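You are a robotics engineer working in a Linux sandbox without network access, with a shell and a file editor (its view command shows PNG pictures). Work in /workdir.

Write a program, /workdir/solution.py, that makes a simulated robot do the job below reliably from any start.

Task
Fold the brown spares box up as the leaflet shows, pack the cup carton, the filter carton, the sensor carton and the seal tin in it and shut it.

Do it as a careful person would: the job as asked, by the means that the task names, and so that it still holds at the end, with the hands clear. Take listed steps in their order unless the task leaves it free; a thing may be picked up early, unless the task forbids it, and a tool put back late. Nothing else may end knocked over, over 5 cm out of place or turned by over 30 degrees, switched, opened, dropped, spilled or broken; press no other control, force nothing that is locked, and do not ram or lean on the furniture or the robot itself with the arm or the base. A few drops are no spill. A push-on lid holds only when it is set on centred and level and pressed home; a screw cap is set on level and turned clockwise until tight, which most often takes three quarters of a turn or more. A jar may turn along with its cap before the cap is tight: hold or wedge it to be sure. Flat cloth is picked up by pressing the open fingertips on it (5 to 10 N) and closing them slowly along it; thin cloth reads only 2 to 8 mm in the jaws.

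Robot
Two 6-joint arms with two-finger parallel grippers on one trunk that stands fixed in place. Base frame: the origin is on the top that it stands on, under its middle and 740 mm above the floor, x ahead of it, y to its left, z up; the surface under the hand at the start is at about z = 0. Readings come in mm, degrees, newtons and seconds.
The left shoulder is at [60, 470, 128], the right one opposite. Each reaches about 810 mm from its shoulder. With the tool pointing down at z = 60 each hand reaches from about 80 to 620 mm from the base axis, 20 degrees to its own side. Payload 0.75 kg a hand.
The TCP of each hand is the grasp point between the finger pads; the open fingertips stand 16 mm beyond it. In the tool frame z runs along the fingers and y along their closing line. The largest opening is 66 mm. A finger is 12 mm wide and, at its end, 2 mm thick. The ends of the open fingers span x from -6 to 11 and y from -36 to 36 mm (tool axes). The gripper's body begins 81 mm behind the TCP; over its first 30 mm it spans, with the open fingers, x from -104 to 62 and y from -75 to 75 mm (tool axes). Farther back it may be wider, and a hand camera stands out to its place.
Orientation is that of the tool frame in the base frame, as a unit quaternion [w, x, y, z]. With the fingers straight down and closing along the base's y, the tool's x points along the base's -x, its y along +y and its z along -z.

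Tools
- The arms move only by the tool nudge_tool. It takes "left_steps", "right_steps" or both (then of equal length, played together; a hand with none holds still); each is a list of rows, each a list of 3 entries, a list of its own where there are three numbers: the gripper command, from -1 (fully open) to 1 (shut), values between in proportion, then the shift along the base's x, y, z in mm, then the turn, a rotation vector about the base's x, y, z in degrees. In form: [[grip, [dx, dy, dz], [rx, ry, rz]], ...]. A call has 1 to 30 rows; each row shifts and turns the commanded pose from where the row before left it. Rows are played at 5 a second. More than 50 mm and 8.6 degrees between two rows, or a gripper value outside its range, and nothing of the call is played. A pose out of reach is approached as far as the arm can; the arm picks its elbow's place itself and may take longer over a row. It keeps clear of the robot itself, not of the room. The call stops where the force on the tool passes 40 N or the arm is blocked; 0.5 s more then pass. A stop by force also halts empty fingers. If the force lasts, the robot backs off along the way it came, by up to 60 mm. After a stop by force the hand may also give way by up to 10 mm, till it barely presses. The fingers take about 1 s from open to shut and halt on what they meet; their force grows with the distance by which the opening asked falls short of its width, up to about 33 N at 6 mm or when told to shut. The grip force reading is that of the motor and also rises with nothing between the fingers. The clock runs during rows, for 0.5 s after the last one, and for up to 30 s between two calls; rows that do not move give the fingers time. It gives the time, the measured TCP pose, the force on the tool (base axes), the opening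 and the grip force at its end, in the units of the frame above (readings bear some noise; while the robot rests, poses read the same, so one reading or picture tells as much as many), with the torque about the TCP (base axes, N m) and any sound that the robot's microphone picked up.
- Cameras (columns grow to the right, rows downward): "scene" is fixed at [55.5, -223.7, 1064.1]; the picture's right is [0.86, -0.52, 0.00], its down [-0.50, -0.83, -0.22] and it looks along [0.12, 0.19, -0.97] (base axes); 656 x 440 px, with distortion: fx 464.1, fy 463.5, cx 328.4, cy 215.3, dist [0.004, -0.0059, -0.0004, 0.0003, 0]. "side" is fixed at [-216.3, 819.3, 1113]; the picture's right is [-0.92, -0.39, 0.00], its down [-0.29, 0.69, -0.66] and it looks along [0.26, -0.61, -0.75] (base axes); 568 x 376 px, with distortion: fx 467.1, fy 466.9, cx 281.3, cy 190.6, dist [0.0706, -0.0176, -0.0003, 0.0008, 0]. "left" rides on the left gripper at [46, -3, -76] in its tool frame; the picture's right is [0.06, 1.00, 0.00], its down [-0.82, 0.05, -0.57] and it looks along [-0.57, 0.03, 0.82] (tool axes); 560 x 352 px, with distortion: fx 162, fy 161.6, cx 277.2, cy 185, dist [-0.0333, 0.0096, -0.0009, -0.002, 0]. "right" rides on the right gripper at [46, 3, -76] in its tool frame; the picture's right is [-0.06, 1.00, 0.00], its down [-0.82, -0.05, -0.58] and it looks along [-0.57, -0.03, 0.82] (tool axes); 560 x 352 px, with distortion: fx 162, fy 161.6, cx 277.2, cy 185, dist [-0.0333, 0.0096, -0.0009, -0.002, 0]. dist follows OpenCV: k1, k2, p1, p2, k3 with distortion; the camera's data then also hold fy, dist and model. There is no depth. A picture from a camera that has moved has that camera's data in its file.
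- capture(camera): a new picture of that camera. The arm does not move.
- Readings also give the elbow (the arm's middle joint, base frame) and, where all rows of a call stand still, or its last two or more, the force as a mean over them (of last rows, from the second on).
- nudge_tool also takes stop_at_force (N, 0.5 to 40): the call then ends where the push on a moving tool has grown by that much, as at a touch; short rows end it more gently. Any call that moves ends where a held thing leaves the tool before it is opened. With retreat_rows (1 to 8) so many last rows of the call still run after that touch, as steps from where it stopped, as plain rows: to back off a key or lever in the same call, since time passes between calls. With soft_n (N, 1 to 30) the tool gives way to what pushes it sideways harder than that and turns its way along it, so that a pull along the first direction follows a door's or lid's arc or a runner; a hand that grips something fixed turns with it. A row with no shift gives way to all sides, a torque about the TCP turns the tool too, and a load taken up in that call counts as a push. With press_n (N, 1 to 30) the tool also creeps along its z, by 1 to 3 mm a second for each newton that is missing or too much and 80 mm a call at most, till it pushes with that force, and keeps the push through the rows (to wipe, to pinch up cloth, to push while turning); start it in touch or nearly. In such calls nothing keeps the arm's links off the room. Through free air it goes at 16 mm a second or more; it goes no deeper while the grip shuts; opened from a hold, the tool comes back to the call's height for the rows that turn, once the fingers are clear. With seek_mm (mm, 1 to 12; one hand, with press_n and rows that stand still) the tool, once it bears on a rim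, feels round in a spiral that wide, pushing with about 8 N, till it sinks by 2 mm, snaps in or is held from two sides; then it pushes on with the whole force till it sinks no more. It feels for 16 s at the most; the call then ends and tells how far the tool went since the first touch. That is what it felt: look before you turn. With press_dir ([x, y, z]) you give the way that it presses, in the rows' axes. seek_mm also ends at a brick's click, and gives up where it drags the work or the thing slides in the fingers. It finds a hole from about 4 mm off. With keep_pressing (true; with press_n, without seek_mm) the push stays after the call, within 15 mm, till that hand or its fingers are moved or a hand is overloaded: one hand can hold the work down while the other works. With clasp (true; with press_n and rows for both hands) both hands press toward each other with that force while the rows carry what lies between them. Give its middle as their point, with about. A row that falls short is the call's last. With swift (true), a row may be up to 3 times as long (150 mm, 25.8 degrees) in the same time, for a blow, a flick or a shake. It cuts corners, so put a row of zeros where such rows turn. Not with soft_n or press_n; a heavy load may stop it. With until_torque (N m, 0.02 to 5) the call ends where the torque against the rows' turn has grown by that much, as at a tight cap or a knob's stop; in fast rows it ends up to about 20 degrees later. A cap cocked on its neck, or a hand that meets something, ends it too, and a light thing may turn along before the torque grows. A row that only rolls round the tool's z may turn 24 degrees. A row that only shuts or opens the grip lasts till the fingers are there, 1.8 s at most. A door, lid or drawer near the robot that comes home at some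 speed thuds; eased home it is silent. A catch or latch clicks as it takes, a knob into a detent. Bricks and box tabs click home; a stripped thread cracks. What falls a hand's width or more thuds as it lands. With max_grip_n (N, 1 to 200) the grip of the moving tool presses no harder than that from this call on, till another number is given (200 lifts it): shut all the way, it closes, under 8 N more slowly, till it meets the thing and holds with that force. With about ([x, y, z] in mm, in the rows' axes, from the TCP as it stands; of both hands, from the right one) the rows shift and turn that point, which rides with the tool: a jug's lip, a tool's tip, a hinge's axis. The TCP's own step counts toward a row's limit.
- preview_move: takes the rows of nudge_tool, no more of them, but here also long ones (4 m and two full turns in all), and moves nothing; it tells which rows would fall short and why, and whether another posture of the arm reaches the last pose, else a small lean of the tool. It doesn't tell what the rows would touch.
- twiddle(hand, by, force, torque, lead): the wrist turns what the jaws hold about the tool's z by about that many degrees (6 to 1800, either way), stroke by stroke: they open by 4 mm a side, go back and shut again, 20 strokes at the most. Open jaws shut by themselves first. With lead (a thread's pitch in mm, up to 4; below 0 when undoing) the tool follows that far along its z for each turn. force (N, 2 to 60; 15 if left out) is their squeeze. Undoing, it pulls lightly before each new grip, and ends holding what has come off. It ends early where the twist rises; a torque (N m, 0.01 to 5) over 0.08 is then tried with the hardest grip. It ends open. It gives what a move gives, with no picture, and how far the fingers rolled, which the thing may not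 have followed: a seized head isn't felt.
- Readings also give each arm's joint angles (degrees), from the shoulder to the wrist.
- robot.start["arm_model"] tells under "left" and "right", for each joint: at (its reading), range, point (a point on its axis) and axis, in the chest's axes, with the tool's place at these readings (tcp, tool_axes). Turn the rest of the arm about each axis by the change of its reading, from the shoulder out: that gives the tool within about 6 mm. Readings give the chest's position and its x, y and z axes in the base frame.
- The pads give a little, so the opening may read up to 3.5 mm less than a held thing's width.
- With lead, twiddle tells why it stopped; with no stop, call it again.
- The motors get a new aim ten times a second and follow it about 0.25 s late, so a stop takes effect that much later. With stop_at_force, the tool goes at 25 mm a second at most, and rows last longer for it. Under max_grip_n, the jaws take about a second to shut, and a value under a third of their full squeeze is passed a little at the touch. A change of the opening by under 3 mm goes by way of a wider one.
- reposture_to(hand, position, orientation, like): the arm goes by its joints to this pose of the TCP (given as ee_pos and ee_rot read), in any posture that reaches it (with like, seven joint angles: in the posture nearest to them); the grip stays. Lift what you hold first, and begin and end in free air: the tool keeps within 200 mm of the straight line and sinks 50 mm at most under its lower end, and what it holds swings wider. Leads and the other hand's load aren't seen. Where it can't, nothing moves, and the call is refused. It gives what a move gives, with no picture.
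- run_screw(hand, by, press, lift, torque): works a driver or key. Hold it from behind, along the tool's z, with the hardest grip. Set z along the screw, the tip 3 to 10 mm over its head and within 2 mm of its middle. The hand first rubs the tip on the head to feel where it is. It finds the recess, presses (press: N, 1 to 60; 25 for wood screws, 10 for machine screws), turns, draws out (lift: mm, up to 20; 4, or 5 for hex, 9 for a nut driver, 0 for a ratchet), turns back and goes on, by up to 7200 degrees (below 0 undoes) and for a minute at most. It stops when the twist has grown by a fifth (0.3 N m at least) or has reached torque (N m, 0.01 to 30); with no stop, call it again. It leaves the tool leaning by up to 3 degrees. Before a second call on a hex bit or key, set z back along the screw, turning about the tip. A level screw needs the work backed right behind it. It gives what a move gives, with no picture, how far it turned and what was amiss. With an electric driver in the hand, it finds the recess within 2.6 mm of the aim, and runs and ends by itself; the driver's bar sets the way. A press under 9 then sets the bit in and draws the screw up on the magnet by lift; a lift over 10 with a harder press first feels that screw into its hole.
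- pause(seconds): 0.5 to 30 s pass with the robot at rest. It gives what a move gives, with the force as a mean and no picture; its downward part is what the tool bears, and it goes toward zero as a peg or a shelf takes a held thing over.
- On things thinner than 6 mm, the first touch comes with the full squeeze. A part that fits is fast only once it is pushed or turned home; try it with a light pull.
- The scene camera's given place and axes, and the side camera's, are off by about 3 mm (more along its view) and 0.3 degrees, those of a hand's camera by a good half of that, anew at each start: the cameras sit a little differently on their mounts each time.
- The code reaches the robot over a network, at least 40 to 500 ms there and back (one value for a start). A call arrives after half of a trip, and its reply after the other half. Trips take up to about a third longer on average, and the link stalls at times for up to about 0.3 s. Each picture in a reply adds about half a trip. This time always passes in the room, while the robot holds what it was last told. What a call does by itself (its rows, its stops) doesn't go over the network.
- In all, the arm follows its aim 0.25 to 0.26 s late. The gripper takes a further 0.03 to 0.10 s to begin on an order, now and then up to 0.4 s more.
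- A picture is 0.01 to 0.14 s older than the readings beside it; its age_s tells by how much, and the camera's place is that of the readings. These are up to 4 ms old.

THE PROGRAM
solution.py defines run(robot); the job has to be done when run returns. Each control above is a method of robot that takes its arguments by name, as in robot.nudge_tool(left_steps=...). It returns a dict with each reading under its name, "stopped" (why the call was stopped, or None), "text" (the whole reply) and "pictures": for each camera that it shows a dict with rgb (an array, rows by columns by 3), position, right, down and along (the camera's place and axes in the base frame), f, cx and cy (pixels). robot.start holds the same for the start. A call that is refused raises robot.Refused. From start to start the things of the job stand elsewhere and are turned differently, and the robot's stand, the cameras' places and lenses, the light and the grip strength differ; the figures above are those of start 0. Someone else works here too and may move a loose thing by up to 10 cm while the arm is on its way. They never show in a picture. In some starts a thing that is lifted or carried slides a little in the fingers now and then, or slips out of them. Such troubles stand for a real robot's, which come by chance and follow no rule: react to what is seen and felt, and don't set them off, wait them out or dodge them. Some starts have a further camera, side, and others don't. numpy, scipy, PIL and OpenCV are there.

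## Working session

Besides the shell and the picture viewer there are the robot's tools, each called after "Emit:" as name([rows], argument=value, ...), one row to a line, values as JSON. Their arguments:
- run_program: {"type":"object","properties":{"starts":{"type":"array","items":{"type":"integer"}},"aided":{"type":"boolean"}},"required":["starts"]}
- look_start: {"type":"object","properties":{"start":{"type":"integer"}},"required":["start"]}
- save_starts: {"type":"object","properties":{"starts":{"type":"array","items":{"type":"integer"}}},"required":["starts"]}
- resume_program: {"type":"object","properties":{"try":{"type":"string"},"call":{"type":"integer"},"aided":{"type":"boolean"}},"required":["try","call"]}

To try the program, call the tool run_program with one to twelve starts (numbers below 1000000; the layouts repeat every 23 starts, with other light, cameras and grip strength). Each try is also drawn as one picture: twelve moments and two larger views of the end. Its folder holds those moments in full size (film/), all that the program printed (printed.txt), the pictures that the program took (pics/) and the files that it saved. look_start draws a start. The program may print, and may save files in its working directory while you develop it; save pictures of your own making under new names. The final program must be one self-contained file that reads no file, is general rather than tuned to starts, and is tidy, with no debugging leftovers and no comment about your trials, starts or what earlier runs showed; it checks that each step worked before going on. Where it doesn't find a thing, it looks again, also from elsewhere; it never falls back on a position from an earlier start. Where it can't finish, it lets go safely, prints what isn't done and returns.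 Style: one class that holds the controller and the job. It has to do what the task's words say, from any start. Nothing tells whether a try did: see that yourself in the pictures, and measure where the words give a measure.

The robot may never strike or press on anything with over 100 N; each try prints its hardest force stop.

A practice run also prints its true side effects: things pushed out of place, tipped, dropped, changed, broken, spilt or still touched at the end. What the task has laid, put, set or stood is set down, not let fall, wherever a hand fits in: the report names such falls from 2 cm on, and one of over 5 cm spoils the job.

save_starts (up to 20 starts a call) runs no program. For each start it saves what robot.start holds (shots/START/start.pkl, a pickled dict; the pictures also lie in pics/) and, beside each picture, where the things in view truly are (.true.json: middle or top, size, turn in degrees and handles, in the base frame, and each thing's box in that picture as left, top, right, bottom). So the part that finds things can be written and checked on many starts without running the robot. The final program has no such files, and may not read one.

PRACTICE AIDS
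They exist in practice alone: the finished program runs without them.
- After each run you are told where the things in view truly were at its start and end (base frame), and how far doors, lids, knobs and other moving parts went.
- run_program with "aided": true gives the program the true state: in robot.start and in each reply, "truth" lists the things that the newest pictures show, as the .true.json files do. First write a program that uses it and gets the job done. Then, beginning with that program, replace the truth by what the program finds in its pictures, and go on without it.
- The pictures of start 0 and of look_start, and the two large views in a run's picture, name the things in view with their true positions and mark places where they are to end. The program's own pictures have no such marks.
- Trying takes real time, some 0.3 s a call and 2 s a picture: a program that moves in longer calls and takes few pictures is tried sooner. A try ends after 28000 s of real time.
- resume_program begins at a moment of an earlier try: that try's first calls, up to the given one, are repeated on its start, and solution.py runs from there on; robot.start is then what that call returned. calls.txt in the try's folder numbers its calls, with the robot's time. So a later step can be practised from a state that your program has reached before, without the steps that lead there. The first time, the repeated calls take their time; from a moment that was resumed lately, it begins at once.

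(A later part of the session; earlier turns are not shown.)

```bash
cd /workdir; cat src/b_arm.py; cat src/c_see.py
```

```text
    # ------------------------------------------------------------------ kinematics

    @staticmethod
    def chain(hand, q):
        """Nominal pose of the TCP, with a point on each joint's axis and the axes."""
        s = SIGN[hand]
        shoulder = np.array([60.0, -470.0 * s, 128.0])
        r1 = about(2, s * q[0])
        r2 = r1 @ about(1, q[1])
        r3 = r2 @ about(1, q[2] - np.pi / 2)
        r4 = r3 @ about(0, s * q[3])
        r5 = r4 @ about(1, q[4])
        elbow = shoulder + r2 @ [60.0, 0.0, 300.0]
        wrist = elbow + 300.0 * r3[:, 0]
        points = np.array([shoulder, shoulder, elbow, wrist, wrist, wrist])
        axes = np.array([s * r1[:, 2], r1[:, 1], r1[:, 1], s * r3[:, 0], r4[:, 1], s * r5[:, 0]])
        return wrist + 200.0 * r5[:, 0], r5 @ about(0, s * q[5]) @ FLANGE, points, axes

    @staticmethod
    def inverse(hand, position, rotation, near):
        """Nominal joint angles for a pose of the TCP, with the wrist as near as may be to the given angles."""
        s = SIGN[hand]
        wrist = position - 200.0 * rotation[:, 2] - [60.0, -470.0 * s, 128.0]
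        upper, crank = np.hypot(60.0, 300.0), np.arctan2(60.0, 300.0)
        bend = np.arccos(np.clip((wrist @ wrist - upper ** 2 - 300.0 ** 2) / (600.0 * upper), -1.0, 1.0))
        waist = np.arctan2(wrist[1], wrist[0])
        lift = (np.arctan2(np.hypot(wrist[0], wrist[1]), wrist[2]) - crank
                - np.arctan2(300.0 * np.sin(bend), upper + 300.0 * np.cos(bend)))
        m = (about(2, waist) @ about(1, lift + bend + crank - np.pi / 2)).T @ rotation @ FLANGE.T
        options = [np.array([s * waist, lift, bend + crank, s * np.arctan2(k * m[1, 0], -k * m[2, 0]),
                             k * np.arccos(np.clip(m[0, 0], -1.0, 1.0)), s * np.arctan2(k * m[0, 1], k * m[0, 2])])
                   for k in (1, -1)]
        return min(options, key=lambda q: np.abs(q - near)[3:].sum())

    def moments(self, hand, q):
        """Lever of the arm's weight about each joint, as a share of what it is at full stretch."""
        position, rotation, points, axes = self.chain(hand, q)
        palm = position - 110.0 * rotation[:, 2]
        lever = np.cross(np.array([palm, (points[2] + points[3]) / 2, points[2]])[:, None] - points, [0, 0, -1.0])
        lever = (lever * axes).sum(2)
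        return np.array([lever[:, 1].sum() / 1450.0, lever[:2, 2].sum() / 540.0, lever[0, 4] / 90.0])

    def offsets(self, hand, q, state):
        mine = state[SLOT[hand]]
        offset = mine[:6].copy()
        offset[[1, 2, 4]] += mine[12:15] * self.moments(hand, q)
        foot = np.array([60.0, -470.0 * SIGN[hand], 0.0])
        rotation = turn(mine[9:12])
        return np.radians(offset), foot + mine[6:9] - rotation @ foot, rotation

    def tool(self, hand, q=None, state=None):
        """True pose of the TCP at these joint readings."""
        q = self.joints[hand] if q is None else q
        offset, shift, tilt = self.offsets(hand, q, self.state if state is None else state)
        position, rotation = self.chain(hand, q + offset)[:2]
        return shift + tilt @ position, tilt @ rotation

    def solve(self, hand, position, rotation, near):
        """Joint readings at which the TCP truly has this pose."""
        q = near
        for _ in range(2):
            offset, shift, tilt = self.offsets(hand, q, self.state)
            q = self.inverse(hand, tilt.T @ (position - shift), tilt.T @ rotation, q + offset) - offset
        return q

    @staticmethod
    def within_reach(q):
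        return bool(np.all(q > LIMITS[:, 0] + 0.07) and np.all(q < LIMITS[:, 1] - 0.07) and q[2] > np.radians(24))

    # ------------------------------------------------------------------ talking to the robot

    def real(self, hand):
        """The robot's own name for a hand or a camera."""
        return HANDS[1 - HANDS.index(hand)] if self.mirrored and hand in HANDS else hand

    def read(self, reply):
        flip = MIRROR if self.mirrored else np.eye(3)
        for hand in HANDS:
            name = self.real(hand)
            rotation = Rotation.from_quat(np.roll(reply[name + "_ee_rot"], -1)).as_matrix()
            q = np.radians(np.delete(reply[name + "_joint angles"], 2))
            position, axes_now, points, axes = self.chain(hand, q)
            slopes = np.vstack([np.cross(axes, position - points).T / 0.1, np.degrees(axes.T) / 0.14, np.degrees(np.eye(6)) / 0.11])
            misses = np.concatenate([(flip @ reply[name + "_ee_pos"] - position) / 0.1,
                                     turn_of(flip @ rotation @ flip @ axes_now.T) / 0.14, np.zeros(6)])
            self.joints[hand] = q + np.linalg.lstsq(slopes, misses, rcond=None)[0]
            self.width[hand] = reply[name + "_grip_width"]
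            self.force[hand] = flip @ reply[name + "_contact_force"]
        self.heard += [line for line in reply["text"].split("\n") if "click" in line]

    def reposture(self, hand, q):
        """Goes to these joint readings by the joints; afterwards the commanded pose is known exactly."""
        flip = MIRROR if self.mirrored else np.eye(3)
        position, rotation = self.chain(hand, q)[:2]
        quaternion = np.roll(Rotation.from_matrix(flip @ rotation @ flip).as_quat(), 1)
        self.read(self.robot.reposture_to(hand=self.real(hand), position=(flip @ position).tolist(),
                                          orientation=quaternion.tolist(),
                                          like=np.insert(np.degrees(q), 2, 0.0).tolist()))
        self.order[hand] = q.copy()
        self.goal[hand] = self.joints[hand].copy()
        self.way[hand] = np.zeros(6)

    def friction(self, hand, q, way):
        """By how much each joint's command has to lead it to keep it moving this way."""
        lead = np.radians([0.2, 0.35 + 1.05 * abs(self.moments(hand, q)[0]), 0.45, 0.25, 0.3, 0.25])
        return lead * way * np.where(way > 0, self.drag[hand][0], self.drag[hand][1])

    def yielding(self, hand, q, push):
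        """By how much each joint's command has to lead it for the fingertips to push with this force."""
        position, rotation, points, axes = self.chain(hand, q)
        torque = np.cross(axes, position + TIP * rotation[:, 2] - points) @ push / 1000.0
        return torque / STIFFNESS

    def play(self, tracks, **options):
        """Plays rows of (joint readings wanted, opening, push) for one hand or both."""
        flip = MIRROR if self.mirrored else np.eye(3)
        count = max(len(track) for track in tracks.values())
        orders = {}
        for hand, track in tracks.items():
            orders[hand] = []
            for q, opening, push in track + track[-1:] * (count - len(track)):
                self.way[hand] = np.clip(self.way[hand] + np.degrees(q - self.goal[hand]) / 0.06, -1.0, 1.0)
                self.goal[hand] = q
                orders[hand].append((q + self.friction(hand, q, self.way[hand]) + self.yielding(hand, q, push), opening))
        for first in range(0, count, 30):
            steps = {}
            for hand in tracks:
                rows = []
                before = self.chain(hand, self.order[hand])
                for order, opening in orders[hand][first:first + 30]:
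                    after = self.chain(hand, order)
                    rows.append([float(np.clip(1.0 - 2.0 * opening / OPENING, -1.0, 1.0)),
                                 (flip @ (after[0] - before[0])).tolist(),
                                 turn_of(flip @ after[1] @ before[1].T @ flip).tolist()])
                    before, self.order[hand], self.grip[hand] = after, order, opening
                steps[self.real(hand) + "_steps"] = rows
            reply = self.robot.nudge_tool(**steps, **options)
            self.read(reply)
            if reply["stopped"] or "out of reach" in reply["text"]:
                self.log("STOP", reply["text"])
                raise Trouble("a move was cut short")

    # ------------------------------------------------------------------ moves

    def box_pose(self, state=None):
        x, y, yaw = (self.state if state is None else state)[SLOT["box"]]
        return np.array([x, y, 0.0]), about(2, np.radians(yaw))

    def place(self, point, rotation, finger=0, opening=0.0):
        """Pose of the TCP that brings a fingertip (+1, -1; 0 for the middle) to a point of the box frame."""
        origin, yaw = self.box_pose()
        return origin + yaw @ (point - rotation @ [0.0, finger * opening / 2, TIP]), yaw @ rotation

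    def fingertip(self, hand, finger=0):
        """Where a fingertip is, in the box frame."""
        origin, yaw = self.box_pose()
        position, rotation = self.tool(hand)
        return yaw.T @ (position + rotation @ [0.0, finger * self.width[hand] / 2, TIP] - origin)

    def track(self, hand, stops, step=12.0):
        """Rows through stops of (pose, opening, push in the base frame), in straight lines of the fingertips."""
        q, opening, push = self.goal[hand], self.grip[hand], self.pushing[hand]
        position, rotation = self.tool(hand, q)
        rows = []
        for (new_position, new_rotation), new_opening, new_push in stops:
            tip, new_tip = position + TIP * rotation[:, 2], new_position + TIP * new_rotation[:, 2]
            swing = turn_of(new_rotation @ rotation.T)
            count = int(max(np.linalg.norm(new_tip - tip) / step, np.linalg.norm(swing) / min(6.5, step / 2),
                            abs(new_opening - opening) / 14.0, np.linalg.norm(new_push - push) / 2.5)) + 1
            for share in np.arange(1, count + 1) / count:
                now = turn(swing * share) @ rotation
                q = self.solve(hand, tip + (new_tip - tip) * share - TIP * now[:, 2], now, q)
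                if not self.within_reach(q):
                    raise Trouble(f"the {self.real(hand)} hand cannot reach {np.degrees(q).round()}")
                rows.append((q, opening + (new_opening - opening) * share, push + (new_push - push) * share))
            position, rotation, opening, push = new_position, new_rotation, new_opening, new_push
        self.pushing[hand] = push
        return rows

    def swing(self, hand, q, opening=None):
        """Rows that take the joints straight to these readings."""
        start, opening = self.goal[hand], self.grip[hand] if opening is None else opening
        poses = [self.chain(hand, start + (q - start) * share) for share in np.linspace(0.0, 1.0, 13)]
        count = int(12 * max(max(np.linalg.norm(b[0] - a[0]) / 34.0, np.linalg.norm(turn_of(b[1] @ a[1].T)) / 7.0)
                             for a, b in zip(poses, poses[1:]))) + 1
        self.pushing[hand] = np.zeros(3)
        return [(start + (q - start) * share, opening, np.zeros(3)) for share in np.arange(1, count + 1) / count]

    # ------------------------------------------------------------------ pictures

    def view_of(self, name, picture):
        """A picture with its camera's data, in the working frame."""
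        rgb, cx, dist = picture["rgb"], picture["cx"], np.array(picture.get("dist", np.zeros(5)), float)
        position = np.array(picture["position"], float)
        rotation = Rotation.from_matrix(np.array([picture["right"], picture["down"], picture["along"]]).T).as_matrix()
        if self.mirrored:
            rgb, cx, dist = rgb[:, ::-1], rgb.shape[1] - 1 - cx, dist * [1, 1, 1, -1, 1]
            position, rotation = MIRROR @ position, MIRROR @ rotation @ np.diag([-1.0, 1.0, 1.0])
        smooth = cv2.GaussianBlur(np.ascontiguousarray(rgb, np.float32), (0, 0), 0.6)
        light = smooth.mean(2)
        view = {"name": name, "rgb": smooth, "light": light, "dist": dist, "position": position, "rotation": rotation,
                "focus": np.array([picture["f"], picture.get("fy", picture["f"])]), "middle": np.array([cx, picture["cy"]]),
                "brown": (smooth[..., 0] - 0.7 * smooth[..., 1] - 0.3 * smooth[..., 2]) / (light + 20.0),
                "jolt": np.zeros(6), "joints": dict(self.joints), "width": dict(self.width)}
        if name in HANDS:
            tcp, axes = self.chain(name, self.joints[name])[:2]
            view.update(position=axes.T @ (position - tcp), rotation=axes.T @ rotation)
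        return view

    def capture(self, name):
        return self.view_of(name, self.robot.capture(camera=self.real(name))["pictures"][self.real(name)])

    def camera(self, view, state=None):
        """True place and axes of the camera that took a picture."""
        state = self.state if state is None else state
        name = view["name"]
        error = state[SLOT[name]][-6:]
        position, rotation = view["position"] + error[:3], turn(error[3:]) @ view["rotation"]
        if name in HANDS:
            tcp, axes = self.tool(name, view["joints"][name], state)
            position, rotation = tcp + axes @ position, axes @ rotation
        return position + view["jolt"][:3], turn(view["jolt"][3:]) @ rotation

    @staticmethod
    def project(view, camera, points):
        """Pixels of points; NaN for points far outside the field of view."""
        local = (points - camera[0]) @ camera[1]
        depth = np.where(local[..., 2] > 5.0, local[..., 2], np.nan)
        x, y = local[..., 0] / depth, local[..., 1] / depth
        k, r2 = view["dist"], x * x + y * y
        scale = 1.0 + k[0] * np.minimum(r2, 5.0) + k[1] * np.minimum(r2, 5.0) ** 2
        return np.stack([x * scale + 2 * k[2] * x * y + k[3] * (r2 + 2 * x * x),
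                         y * scale + k[2] * (r2 + 2 * y * y) + 2 * k[3] * x * y], -1) * view["focus"] + view["middle"]

    @staticmethod
    def sample(image, pixels, outside=np.nan):
        pixels = np.nan_to_num(pixels, nan=-9.0)
        return map_coordinates(image, [pixels[..., 1], pixels[..., 0]], order=1, cval=outside)

    # ------------------------------------------------------------------ the model of the box

    @staticmethod
    def outline(name):
        _, a, b, rest = PANELS[name]
        return np.array([a, b] + rest)

    def edge_points(self):
        """Points along every panel's outline: panel, place on the blank, outward direction."""
        panel, points, normals = [], [], []
        for index, name in enumerate(PANELS):
            corners = self.outline(name)
            for a, b in zip(corners, np.roll(corners, -1, 0)):
                length = np.linalg.norm(b - a)
                if length > 12.0:
                    along = (b - a) / length
                    for distance in np.linspace(3.0, length - 3.0, int(length / 4.5)):
                        panel.append(index)
                        points.append([*(a + along * distance), CARD / 2])
                        normals.append([along[1], -along[0], 0.0])
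        return np.array(panel), np.array(points), np.array(normals)

    def frames(self, state=None, local=False):
        """For each panel the shift and rotation that take its points on the blank to where they are."""
        state = self.state if state is None else state
        frames = {"floor": (np.zeros(3), np.eye(3)) if local else self.box_pose(state)}
        for name in CREASES:
            parent, a, b, _ = PANELS[name]
            pivot = np.array([*a, CARD / 2])
            fold = turn(unit([b[0] - a[0], b[1] - a[1], 0.0]) * state[SLOT[name][0]])
            shift, rotation = frames[parent]
            frames[name] = (shift + rotation @ (pivot - fold @ pivot), rotation @ fold)
        return frames

    def hits(self, frames, eye, targets):
        """Per panel and sight line, how far along the line from the eye to the target it is met (inf if not)."""
        reach = np.full((len(PANELS), len(targets)), np.inf)
        for index, name in enumerate(PANELS):
            shift, rotation = frames[name]
            start, lines = (eye - shift) @ rotation, (targets - eye) @ rotation
            corners = self.outline(name)
            sides = np.roll(corners, -1, 0) - corners
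            normals = np.stack([sides[:, 1], -sides[:, 0]], 1)
            slopes = np.concatenate([lines[:, :2] @ normals.T, lines[:, 2:], -lines[:, 2:]], 1)
            gaps = np.concatenate([((corners - start[:2]) * normals).sum(1), [CARD - start[2], start[2]]])
            cuts = gaps / np.where(np.abs(slopes) < 1e-9, 1e-9, slopes)
            enter = np.where(slopes <= -1e-9, cuts, 0.0).max(1)
            leave = np.where(slopes > -1e-9, cuts, np.inf).min(1)
            reach[index] = np.where(enter < leave, enter, np.inf)
        return reach

    def seen_edges(self, view, state):
        """The model's edge points that a camera sees, with their pixels, outward directions and what lies behind."""
        camera, frames = self.camera(view, state), self.frames(state)
        panel, points, normals = self.edges
        shifts = np.array([frames[name][0] for name in PANELS])[panel]
        rotations = np.array([frames[name][1] for name in PANELS])[panel]
        points = shifts + np.einsum("nij,nj->ni", rotations, points)
        normals, faces = np.einsum("nij,nj->ni", rotations, normals), rotations[:, :, 2]
        along = np.cross(faces, normals)
        across = unit(np.cross(along, points - camera[0]))
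        across *= np.sign((across * normals).sum(1))[:, None]
        points = points + faces * (CARD / 2 * np.sign((across * faces).sum(1)))[:, None]
        pixels = self.project(view, camera, points)
        height, width = view["light"].shape
        keep = np.all((pixels > 2) & (pixels < [width - 3, height - 3]), 1)
        panel, points, along, across, pixels = panel[keep], points[keep], along[keep], across[keep], pixels[keep]
        grain = np.linalg.norm(points - camera[0], axis=1)[:, None] / view["focus"][0]
        behind = self.hits(frames, camera[0], points + across * np.maximum(2.0 * grain, 1.5)).min(0)
        tangent = unit(self.project(view, camera, points + along) - pixels)
        outward = np.stack([tangent[:, 1], -tangent[:, 0]], 1)
        outward *= np.sign(((self.project(view, camera, points + across) - pixels) * outward).sum(1))[:, None]
        return {"panel": panel, "points": points, "pixels": pixels, "outward": outward, "behind": behind,
                "camera": camera, "frames": frames}

    def edge_offsets(self, view, edges, radius):
        """How far out along its normal the card truly ends at each edge point, and whether that was seen."""
        steps = np.arange(-radius - 1.5, radius + 1.6, 0.5)
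        lines = edges["pixels"][:, None] + steps[None, :, None] * edges["outward"][:, None]
        brown, light = self.sample(view["brown"], lines), self.sample(view["light"], lines, 0.0)
        drop = np.nan_to_num(brown[:, :-6] - brown[:, 6:])
        drop[np.minimum(light[:, :-6], light[:, 6:]) < 62.0] = 0.0
        best = drop.argmax(1)
        found = (drop.max(1) > 0.08) & (best > 0) & (best < drop.shape[1] - 1) & np.isinf(edges["behind"])
        best, rows = np.clip(best, 1, drop.shape[1] - 2), np.arange(len(best))
        a, b, c = drop[rows, best - 1], drop[rows, best], drop[rows, best + 1]
        return steps[3:-3][best] + 0.25 * (a - c) / np.minimum(a - 2 * b + c, -1e-6), found

    def edge_slopes(self, view, edges, state):
        """Change of each edge point's pixel along its normal with the state, and with a jolt of the camera."""
        camera, points, frames = edges["camera"], edges["points"], edges["frames"]
        slope = np.stack([((self.project(view, camera, points + 0.1 * axis) - edges["pixels"]) * edges["outward"]).sum(1)
                          for axis in np.eye(3)], 1) / 0.1
        by_camera = -np.concatenate([slope, np.radians(np.cross(points - camera[0], slope))], 1)
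        by_state = np.zeros((len(points), len(state)))
        for index in SLOT[view["name"]]:
            moved = self.camera(view, state + 0.01 * (np.arange(len(state)) == index))
            by_state[:, index] = by_camera @ np.concatenate([moved[0] - camera[0], turn_of(moved[1] @ camera[1].T)]) / 0.01
        by_state[:, SLOT["box"][:2]] = slope[:, :2]
        by_state[:, SLOT["box"][2]] = np.radians(np.cross(points - frames["floor"][0], slope))[:, 2]
        for index, name in enumerate(PANELS):
            mine = edges["panel"] == index
            while name != "floor":
                parent, a, b, _ = PANELS[name]
                shift, rotation = frames[name]
                lever = np.cross(points[mine] - shift - rotation @ [*a, CARD / 2], slope[mine])
                by_state[mine, SLOT[name][0]] = np.radians(lever @ rotation @ unit([b[0] - a[0], b[1] - a[1], 0.0]))
                name = parent
        return by_state, by_camera

    def fit(self, views, radii=(8, 5, 3, 2)):
        """Fits the state to the card's edges in these pictures. Gives the share of its edges that matched."""
        size = len(self.state)
        total = size + 6 * len(views)
        prior = np.zeros((total, total))
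        prior[:size, :size] = np.linalg.inv(self.cover)
        jolts = [[0.7] * 3 + [0.15] * 3 if view["name"] in HANDS else [0.5] * 3 + [0.02] * 3 for view in views]
        prior[size:, size:] = np.diag(1.0 / np.ravel(jolts) ** 2)
        change = np.zeros(total)
        for radius in radii:
            slopes, offsets, expected = [], [], 0
            state = self.state + change[:size]
            for index, view in enumerate(views):
                view["jolt"] = change[size + 6 * index:size + 6 * index + 6]
                edges = self.seen_edges(view, state)
                offset, found = self.edge_offsets(view, edges, radius)
                by_state, by_camera = self.edge_slopes(view, edges, state)
                slope = np.zeros((len(offset), total))
                slope[:, :size], slope[:, size + 6 * index:size + 6 * index + 6] = by_state, by_camera
                slopes.append(slope[found])
                offsets.append(offset[found])
                view["matched"] = (edges, offset, found)
            slope, offset = np.nan_to_num(np.concatenate(slopes)), np.concatenate(offsets)
            step, noise = np.zeros(total), max(1.0, radius / 2.5)
            for scale in (3.0, 2.0, 1.5, 1.0, 1.0, 1.0):
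                weight = 1.0 / (1.0 + ((offset - slope @ step) / (scale * noise)) ** 2) ** 2 / (1.3 * noise) ** 2
                information = prior + slope.T @ (slope * weight[:, None])
                step = np.linalg.solve(information, slope.T @ (weight * offset) - prior @ change)
            change += step
        self.state = self.state + change[:size]
        self.cover = np.linalg.inv(information)[:size, :size]
        return int((np.abs(offset - slope @ step) < 1.0).sum())

    def loosen(self, **spreads):
        """Allows for things having moved."""
        for name, spread in spreads.items():
            slot = SLOT[name]
            self.cover[slot, slot] += np.square(spread)
```

```bash
cd /workdir; cat dev.py; cat mock.py; cat solution.py; cat tools.py
```

```text
import pickle, numpy as np, time, sys, glob, os, cv2
from PIL import Image
np.set_printoptions(precision=1,suppress=True,linewidth=200)
def source(parts=None):
    return ''.join(open(f).read() for f in sorted(glob.glob('/workdir/src/*.py')))
G={}
exec(compile(source(),'/workdir/tmp/all.py','exec'),G); globals().update({k:v for k,v in G.items() if not k.startswith('__')})
TN={'front':'front wall','rim':'wall top','inner':'inner wall','back':'back wall','lid':'lid','flap':'lid flap'}
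for s,n in (('+','right'),('-','left')): TN.update({'side'+s:n+' side','front ear'+s:n+' front ear','back ear'+s:n+' back ear','wing'+s:n+' lid wing'})
class Rec:
    def __init__(s,robot):
        s.robot=robot; s.start=robot.start; s.Refused=robot.Refused; s.f=open('log.pkl','wb'); s.n=0; s.last=robot.start; s.job=None
        pickle.dump(('start',{},robot.start,None),s.f)
    def __getattr__(s,n):
        def f(**k):
            r=getattr(s.robot,n)(**k); s.n+=1; s.last=r
            if 'time_s' in r: s.time=r['time_s']; s.moved=r
            pickle.dump((n,k,r,s.job.snap() if s.job else None),s.f); s.f.flush(); return r
        return f
def readlog(d):
    out=[]
    with open(d+'/log.pkl','rb') as f:
        while True:
            try: out.append(pickle.load(f))
            except EOFError: return out
def truth_of(r,mirrored=False):
    T={t['name']:t for t in r.get('truth',[])}; out={}
    for k,n in TN.items():
        if mirrored: k=k.translate(str.maketrans('+-','-+'))
        if 'brown spares box '+n in T: out[k]=T['brown spares box '+n]['now']
    if 'brown spares box' in T:
        b=T['brown spares box']; out['box']=[b['centre'][0],b['centre'][1],b['yaw'],b['tilt'],b['centre'][2]]
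        if mirrored: out['box'][1]*=-1; out['box'][2]=(360-b['yaw'])%360-180
    return out
class Dev(BoxJob):
    def __init__(s,robot,record=True):
        s.out=open('out.txt','a') if record else sys.stdout
        super().__init__(Rec(robot) if record else robot)
        if record: s.robot.job=s
    def log(s,*a): print(f'[{getattr(s.robot,"n",0)}]',*a,file=s.out,flush=True)
    def snap(s): return {k:v for k,v in s.__dict__.items() if k not in ('robot','out','edges') and not callable(v)}
    def save(s,tag):
        pickle.dump((s.robot.n,s.snap()),open(f'ck_{tag}.pkl','wb')); pickle.dump(s.robot.moved,open(f'ck_{tag}.last','wb')); s.log('CHECKPOINT',tag,'call',s.robot.n,'t',s.robot.time)
    def load(s,run,tag):
        n,d=pickle.load(open(f'/workdir/runs/{run}/ck_{tag}.pkl','rb')); s.__dict__.update(d); s.robot.n=n
    def truth(s): return truth_of(s.robot.last,s.mirrored)
    def tell(s,*a):
        t=s.truth(); s.log(*a,'| T',{k:v for k,v in t.items() if k=='box' or abs(v)>.9})
    def adopt(s):
        for k,v in s.truth().items():
            if k!='box': s.state[SLOT[k]]=v
    def draw(s,view,state=None):
        im=view['rgb'].clip(0,255).astype(np.uint8).copy()
        if 'matched' in view and state is None:
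            e,o,f=view['matched']
            for p,oo,ff,b in zip(e['pixels'],o,f,e['behind']):
                if ff or np.isinf(b): im[int(round(p[1])),int(round(p[0]))]=(0,0,255) if ff and abs(oo)<1 else (255,0,0)
        else:
            e=s.seen_edges(view,s.state if state is None else state)
            for p,b in zip(e['pixels'],e['behind']):
                if b>.99: im[int(round(p[1])),int(round(p[0]))]=(0,0,255)
        return im
def grid(ims,cols,path,scale=1):
    h=max(i.shape[0] for i in ims); w=max(i.shape[1] for i in ims)
    o=np.zeros(((len(ims)+cols-1)//cols*h,cols*w,3),np.uint8)
    for k,i in enumerate(ims): o[k//cols*h:k//cols*h+i.shape[0],k%cols*w:k%cols*w+i.shape[1]]=i
    if scale!=1: o=cv2.resize(o,None,fx=scale,fy=scale,interpolation=cv2.INTER_CUBIC if scale>1 else cv2.INTER_AREA)
    Image.fromarray(o).save(path)
class Fake:
    def __init__(s,start): s.start=start; s.last=start; s.n=0
def shot(n): return pickle.load(open(f'/workdir/shots/{n}/start.pkl','rb'))
def lastrun(k=1): return sorted(glob.glob('/workdir/runs/*'))[-k]
"""kinematic dry run: python3 mock.py START | RUN CALL"""
import os; os.environ['OMP_NUM_THREADS']='1'; os.environ['OPENBLAS_NUM_THREADS']='1'
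import sys,copy,runpy; sys.path.insert(0,'/workdir')
from dev import *
class Mock:
    class Refused(Exception): pass
    mock=True
    def __init__(s,start,pics):
        s.start=start; s.r=copy.copy(start); s.pics=pics; s.t=0; s.n=0; s.r['text']=''; s.r['stopped']=None
        s.p={h:np.array(start[h+'_ee_pos']) for h in HANDS}; s.R={h:Rotation.from_quat(np.roll(start[h+'_ee_rot'],-1)).as_matrix() for h in HANDS}
        s.q={h:np.radians(np.delete(start[h+'_joint angles'],2)) for h in HANDS}
    def out(s):
        for h in HANDS:
            s.q[h]=BoxJob.inverse(h,s.p[h],s.R[h],s.q[h])
            s.r[h+'_ee_pos']=s.p[h].tolist(); s.r[h+'_ee_rot']=np.roll(Rotation.from_matrix(s.R[h]).as_quat(),1).tolist(); s.r[h+'_joint angles']=np.insert(np.degrees(s.q[h]),2,0).tolist()
        s.n+=1; s.r['time_s']=round(s.t,1); s.r['pictures']={}; return copy.copy(s.r)
    def nudge_tool(s,**k):
        for h in HANDS:
            rows=k.get(h+'_steps',[])
            assert len(rows)<=30
            for g,d,r in rows:
                assert np.linalg.norm(d)<=50 and np.linalg.norm(r)<=8.6 and abs(g)<=1,(g,d,r)
                s.p[h]=s.p[h]+d; s.R[h]=turn(r)@s.R[h]; s.q[h]=BoxJob.inverse(h,s.p[h],s.R[h],s.q[h]); s.r[h+'_grip_width']=33*(1-g)
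        s.t+=.7+.2*max(len(k.get(h+'_steps',[])) for h in HANDS); return s.out()
    def reposture_to(s,hand,position,orientation,like):
        s.p[hand]=np.array(position); s.R[hand]=Rotation.from_quat(np.roll(orientation,-1)).as_matrix(); s.q[hand]=np.radians(np.delete(like,2)); s.t+=3; return s.out()
    def pause(s,seconds): s.t+=seconds; return s.out()
    def capture(s,camera):
        p=dict(s.pics[camera]); p['rgb']=p['rgb']*0
        if camera in HANDS:
            y=3*SIGN[camera]; R=s.R[camera]; p['position']=s.p[camera]+R@[46,y,-76]
            p['right']=R@[-.02*y,1,0]; p['down']=R@[-.82,-y/60,-.57]; p['along']=R@[-.57,-.01*y,.82]
        s.t+=.4; return {'pictures':{camera:p},'text':'','stopped':None,'truth':s.r.get('truth',[])}
if __name__=='__main__':
    if len(sys.argv)>2:
        st=pickle.load(open(f'/workdir/runs/{sys.argv[1]}/ck_{sys.argv[2]}.last','rb')); pics=shot(int(sys.argv[1].split('start')[1].split('_')[0])%23)['pictures']
    else: st=shot(int(sys.argv[1])); pics=st['pictures']
    os.makedirs('/workdir/tmp/mock',exist_ok=True); os.chdir('/workdir/tmp/mock'); open('out.txt','w')
    m=Mock(st,pics); runpy.run_path('/workdir/solution.py')['run'](m); print('mock ok, calls',m.n,'time',round(m.t))
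import os; os.environ['OMP_NUM_THREADS']='1'; os.environ['OPENBLAS_NUM_THREADS']='1'
import sys; sys.path.insert(0,'/workdir')
from dev import *
from kin import orient
Z=np.zeros(3)
def run(robot):
    j=Dev(robot); j.state,j.cover=pickle.load(open('/workdir/tmp/cal10.pkl','rb'))
    j.friction=lambda h,q,w: np.zeros(6)
    n0=np.array([0,0,1,0,1,0.]); rng=np.random.default_rng(1)
    j.reposture('left',j.solve('left',np.array([250,300,200.]),orient(-45,0,0),n0))
    j.reposture('right',j.solve('right',np.array([250,-300,200.]),orient(45,0,0),n0))
    j.phase='friction'
    for k in range(14):
        T={}
        far=HANDS[k%2]
        for h in HANDS:
            s=SIGN[h]
            while True:
                p=np.array([rng.uniform(180,280),-s*(rng.uniform(-110,50) if h==far else rng.uniform(230,330)),rng.uniform(70,160)])
                q=j.solve(h,p,orient(s*rng.uniform(50,80),rng.uniform(15,50) if h==far else rng.uniform(-10,20),rng.uniform(-60,60)),n0)
                if j.within_reach(q) and q[2]>.7 and q[4]>.4: break
            T[h]=q
        near=HANDS[1-k%2]
        j.play({near:j.swing(near,T[near])}); j.play({far:j.swing(far,T[far])})
        for m in range(3):
            tr={}
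            for h in HANDS:
                d=np.radians(rng.choice([-1,1],6)*rng.uniform(1.5,3.5,6)); d[2]=-np.sign(d[1])*abs(d[2]) if m<2 else d[2]*.5
                n=[1,3,6][(k+m)%3]; q0=j.goal[h]; q1=T[h]+d*.7
                n=max(n,len(j.swing(h,q1)))
                tr[h]=[(q0+(q1-q0)*(i+1)/n,66,Z) for i in range(n)]
            j.play(tr)
            if k%4==0 and m==0: j.robot.pause(seconds=1)
    j.phase='carve'
    j.play({'right':j.swing('right',j.solve('right',np.array([250,-300,200.]),orient(45,0,0),n0))})
    j.play({'left':j.swing('left',j.solve('left',np.array([310,130,90.]),orient(-55,0,-160),n0))})
    j.play({'right':j.swing('right',j.solve('right',np.array([225,-25,120.]),orient(62,62,0),n0))})
    j.capture('left')
    for roll in range(-160,161,29):
        j.play({'left':j.swing('left',j.solve('left',np.array([310,130,90.]),orient(-55,0,roll),j.goal['left']))})
        j.capture('right')
    for o in (0,20,40,66):
        j.play({h:[(j.goal[h],o,Z)]*6 for h in HANDS}); j.capture('right'); j.capture('left')
import pickle, json, numpy as np, cv2
from PIL import Image
def load(s): return pickle.load(open(f'/workdir/shots/{s}/start.pkl','rb'))
def truth(s):
    d={}
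    import glob
    for f in glob.glob(f'/workdir/shots/{s}/pics/*.true.json'):
        for t in json.load(open(f))['things']: d[t['name']]=t
    return d
def grid(ims,cols,path,scale=1):
    h=max(i.shape[0] for i in ims); w=max(i.shape[1] for i in ims)
    rows=(len(ims)+cols-1)//cols
    o=np.zeros((rows*h,cols*w,3),np.uint8)
    for k,i in enumerate(ims): o[k//cols*h:k//cols*h+i.shape[0],k%cols*w:k%cols*w+i.shape[1]]=i
    if scale!=1: o=cv2.resize(o,None,fx=scale,fy=scale,interpolation=cv2.INTER_CUBIC if scale>1 else cv2.INTER_AREA)
    Image.fromarray(o).save(path)
```

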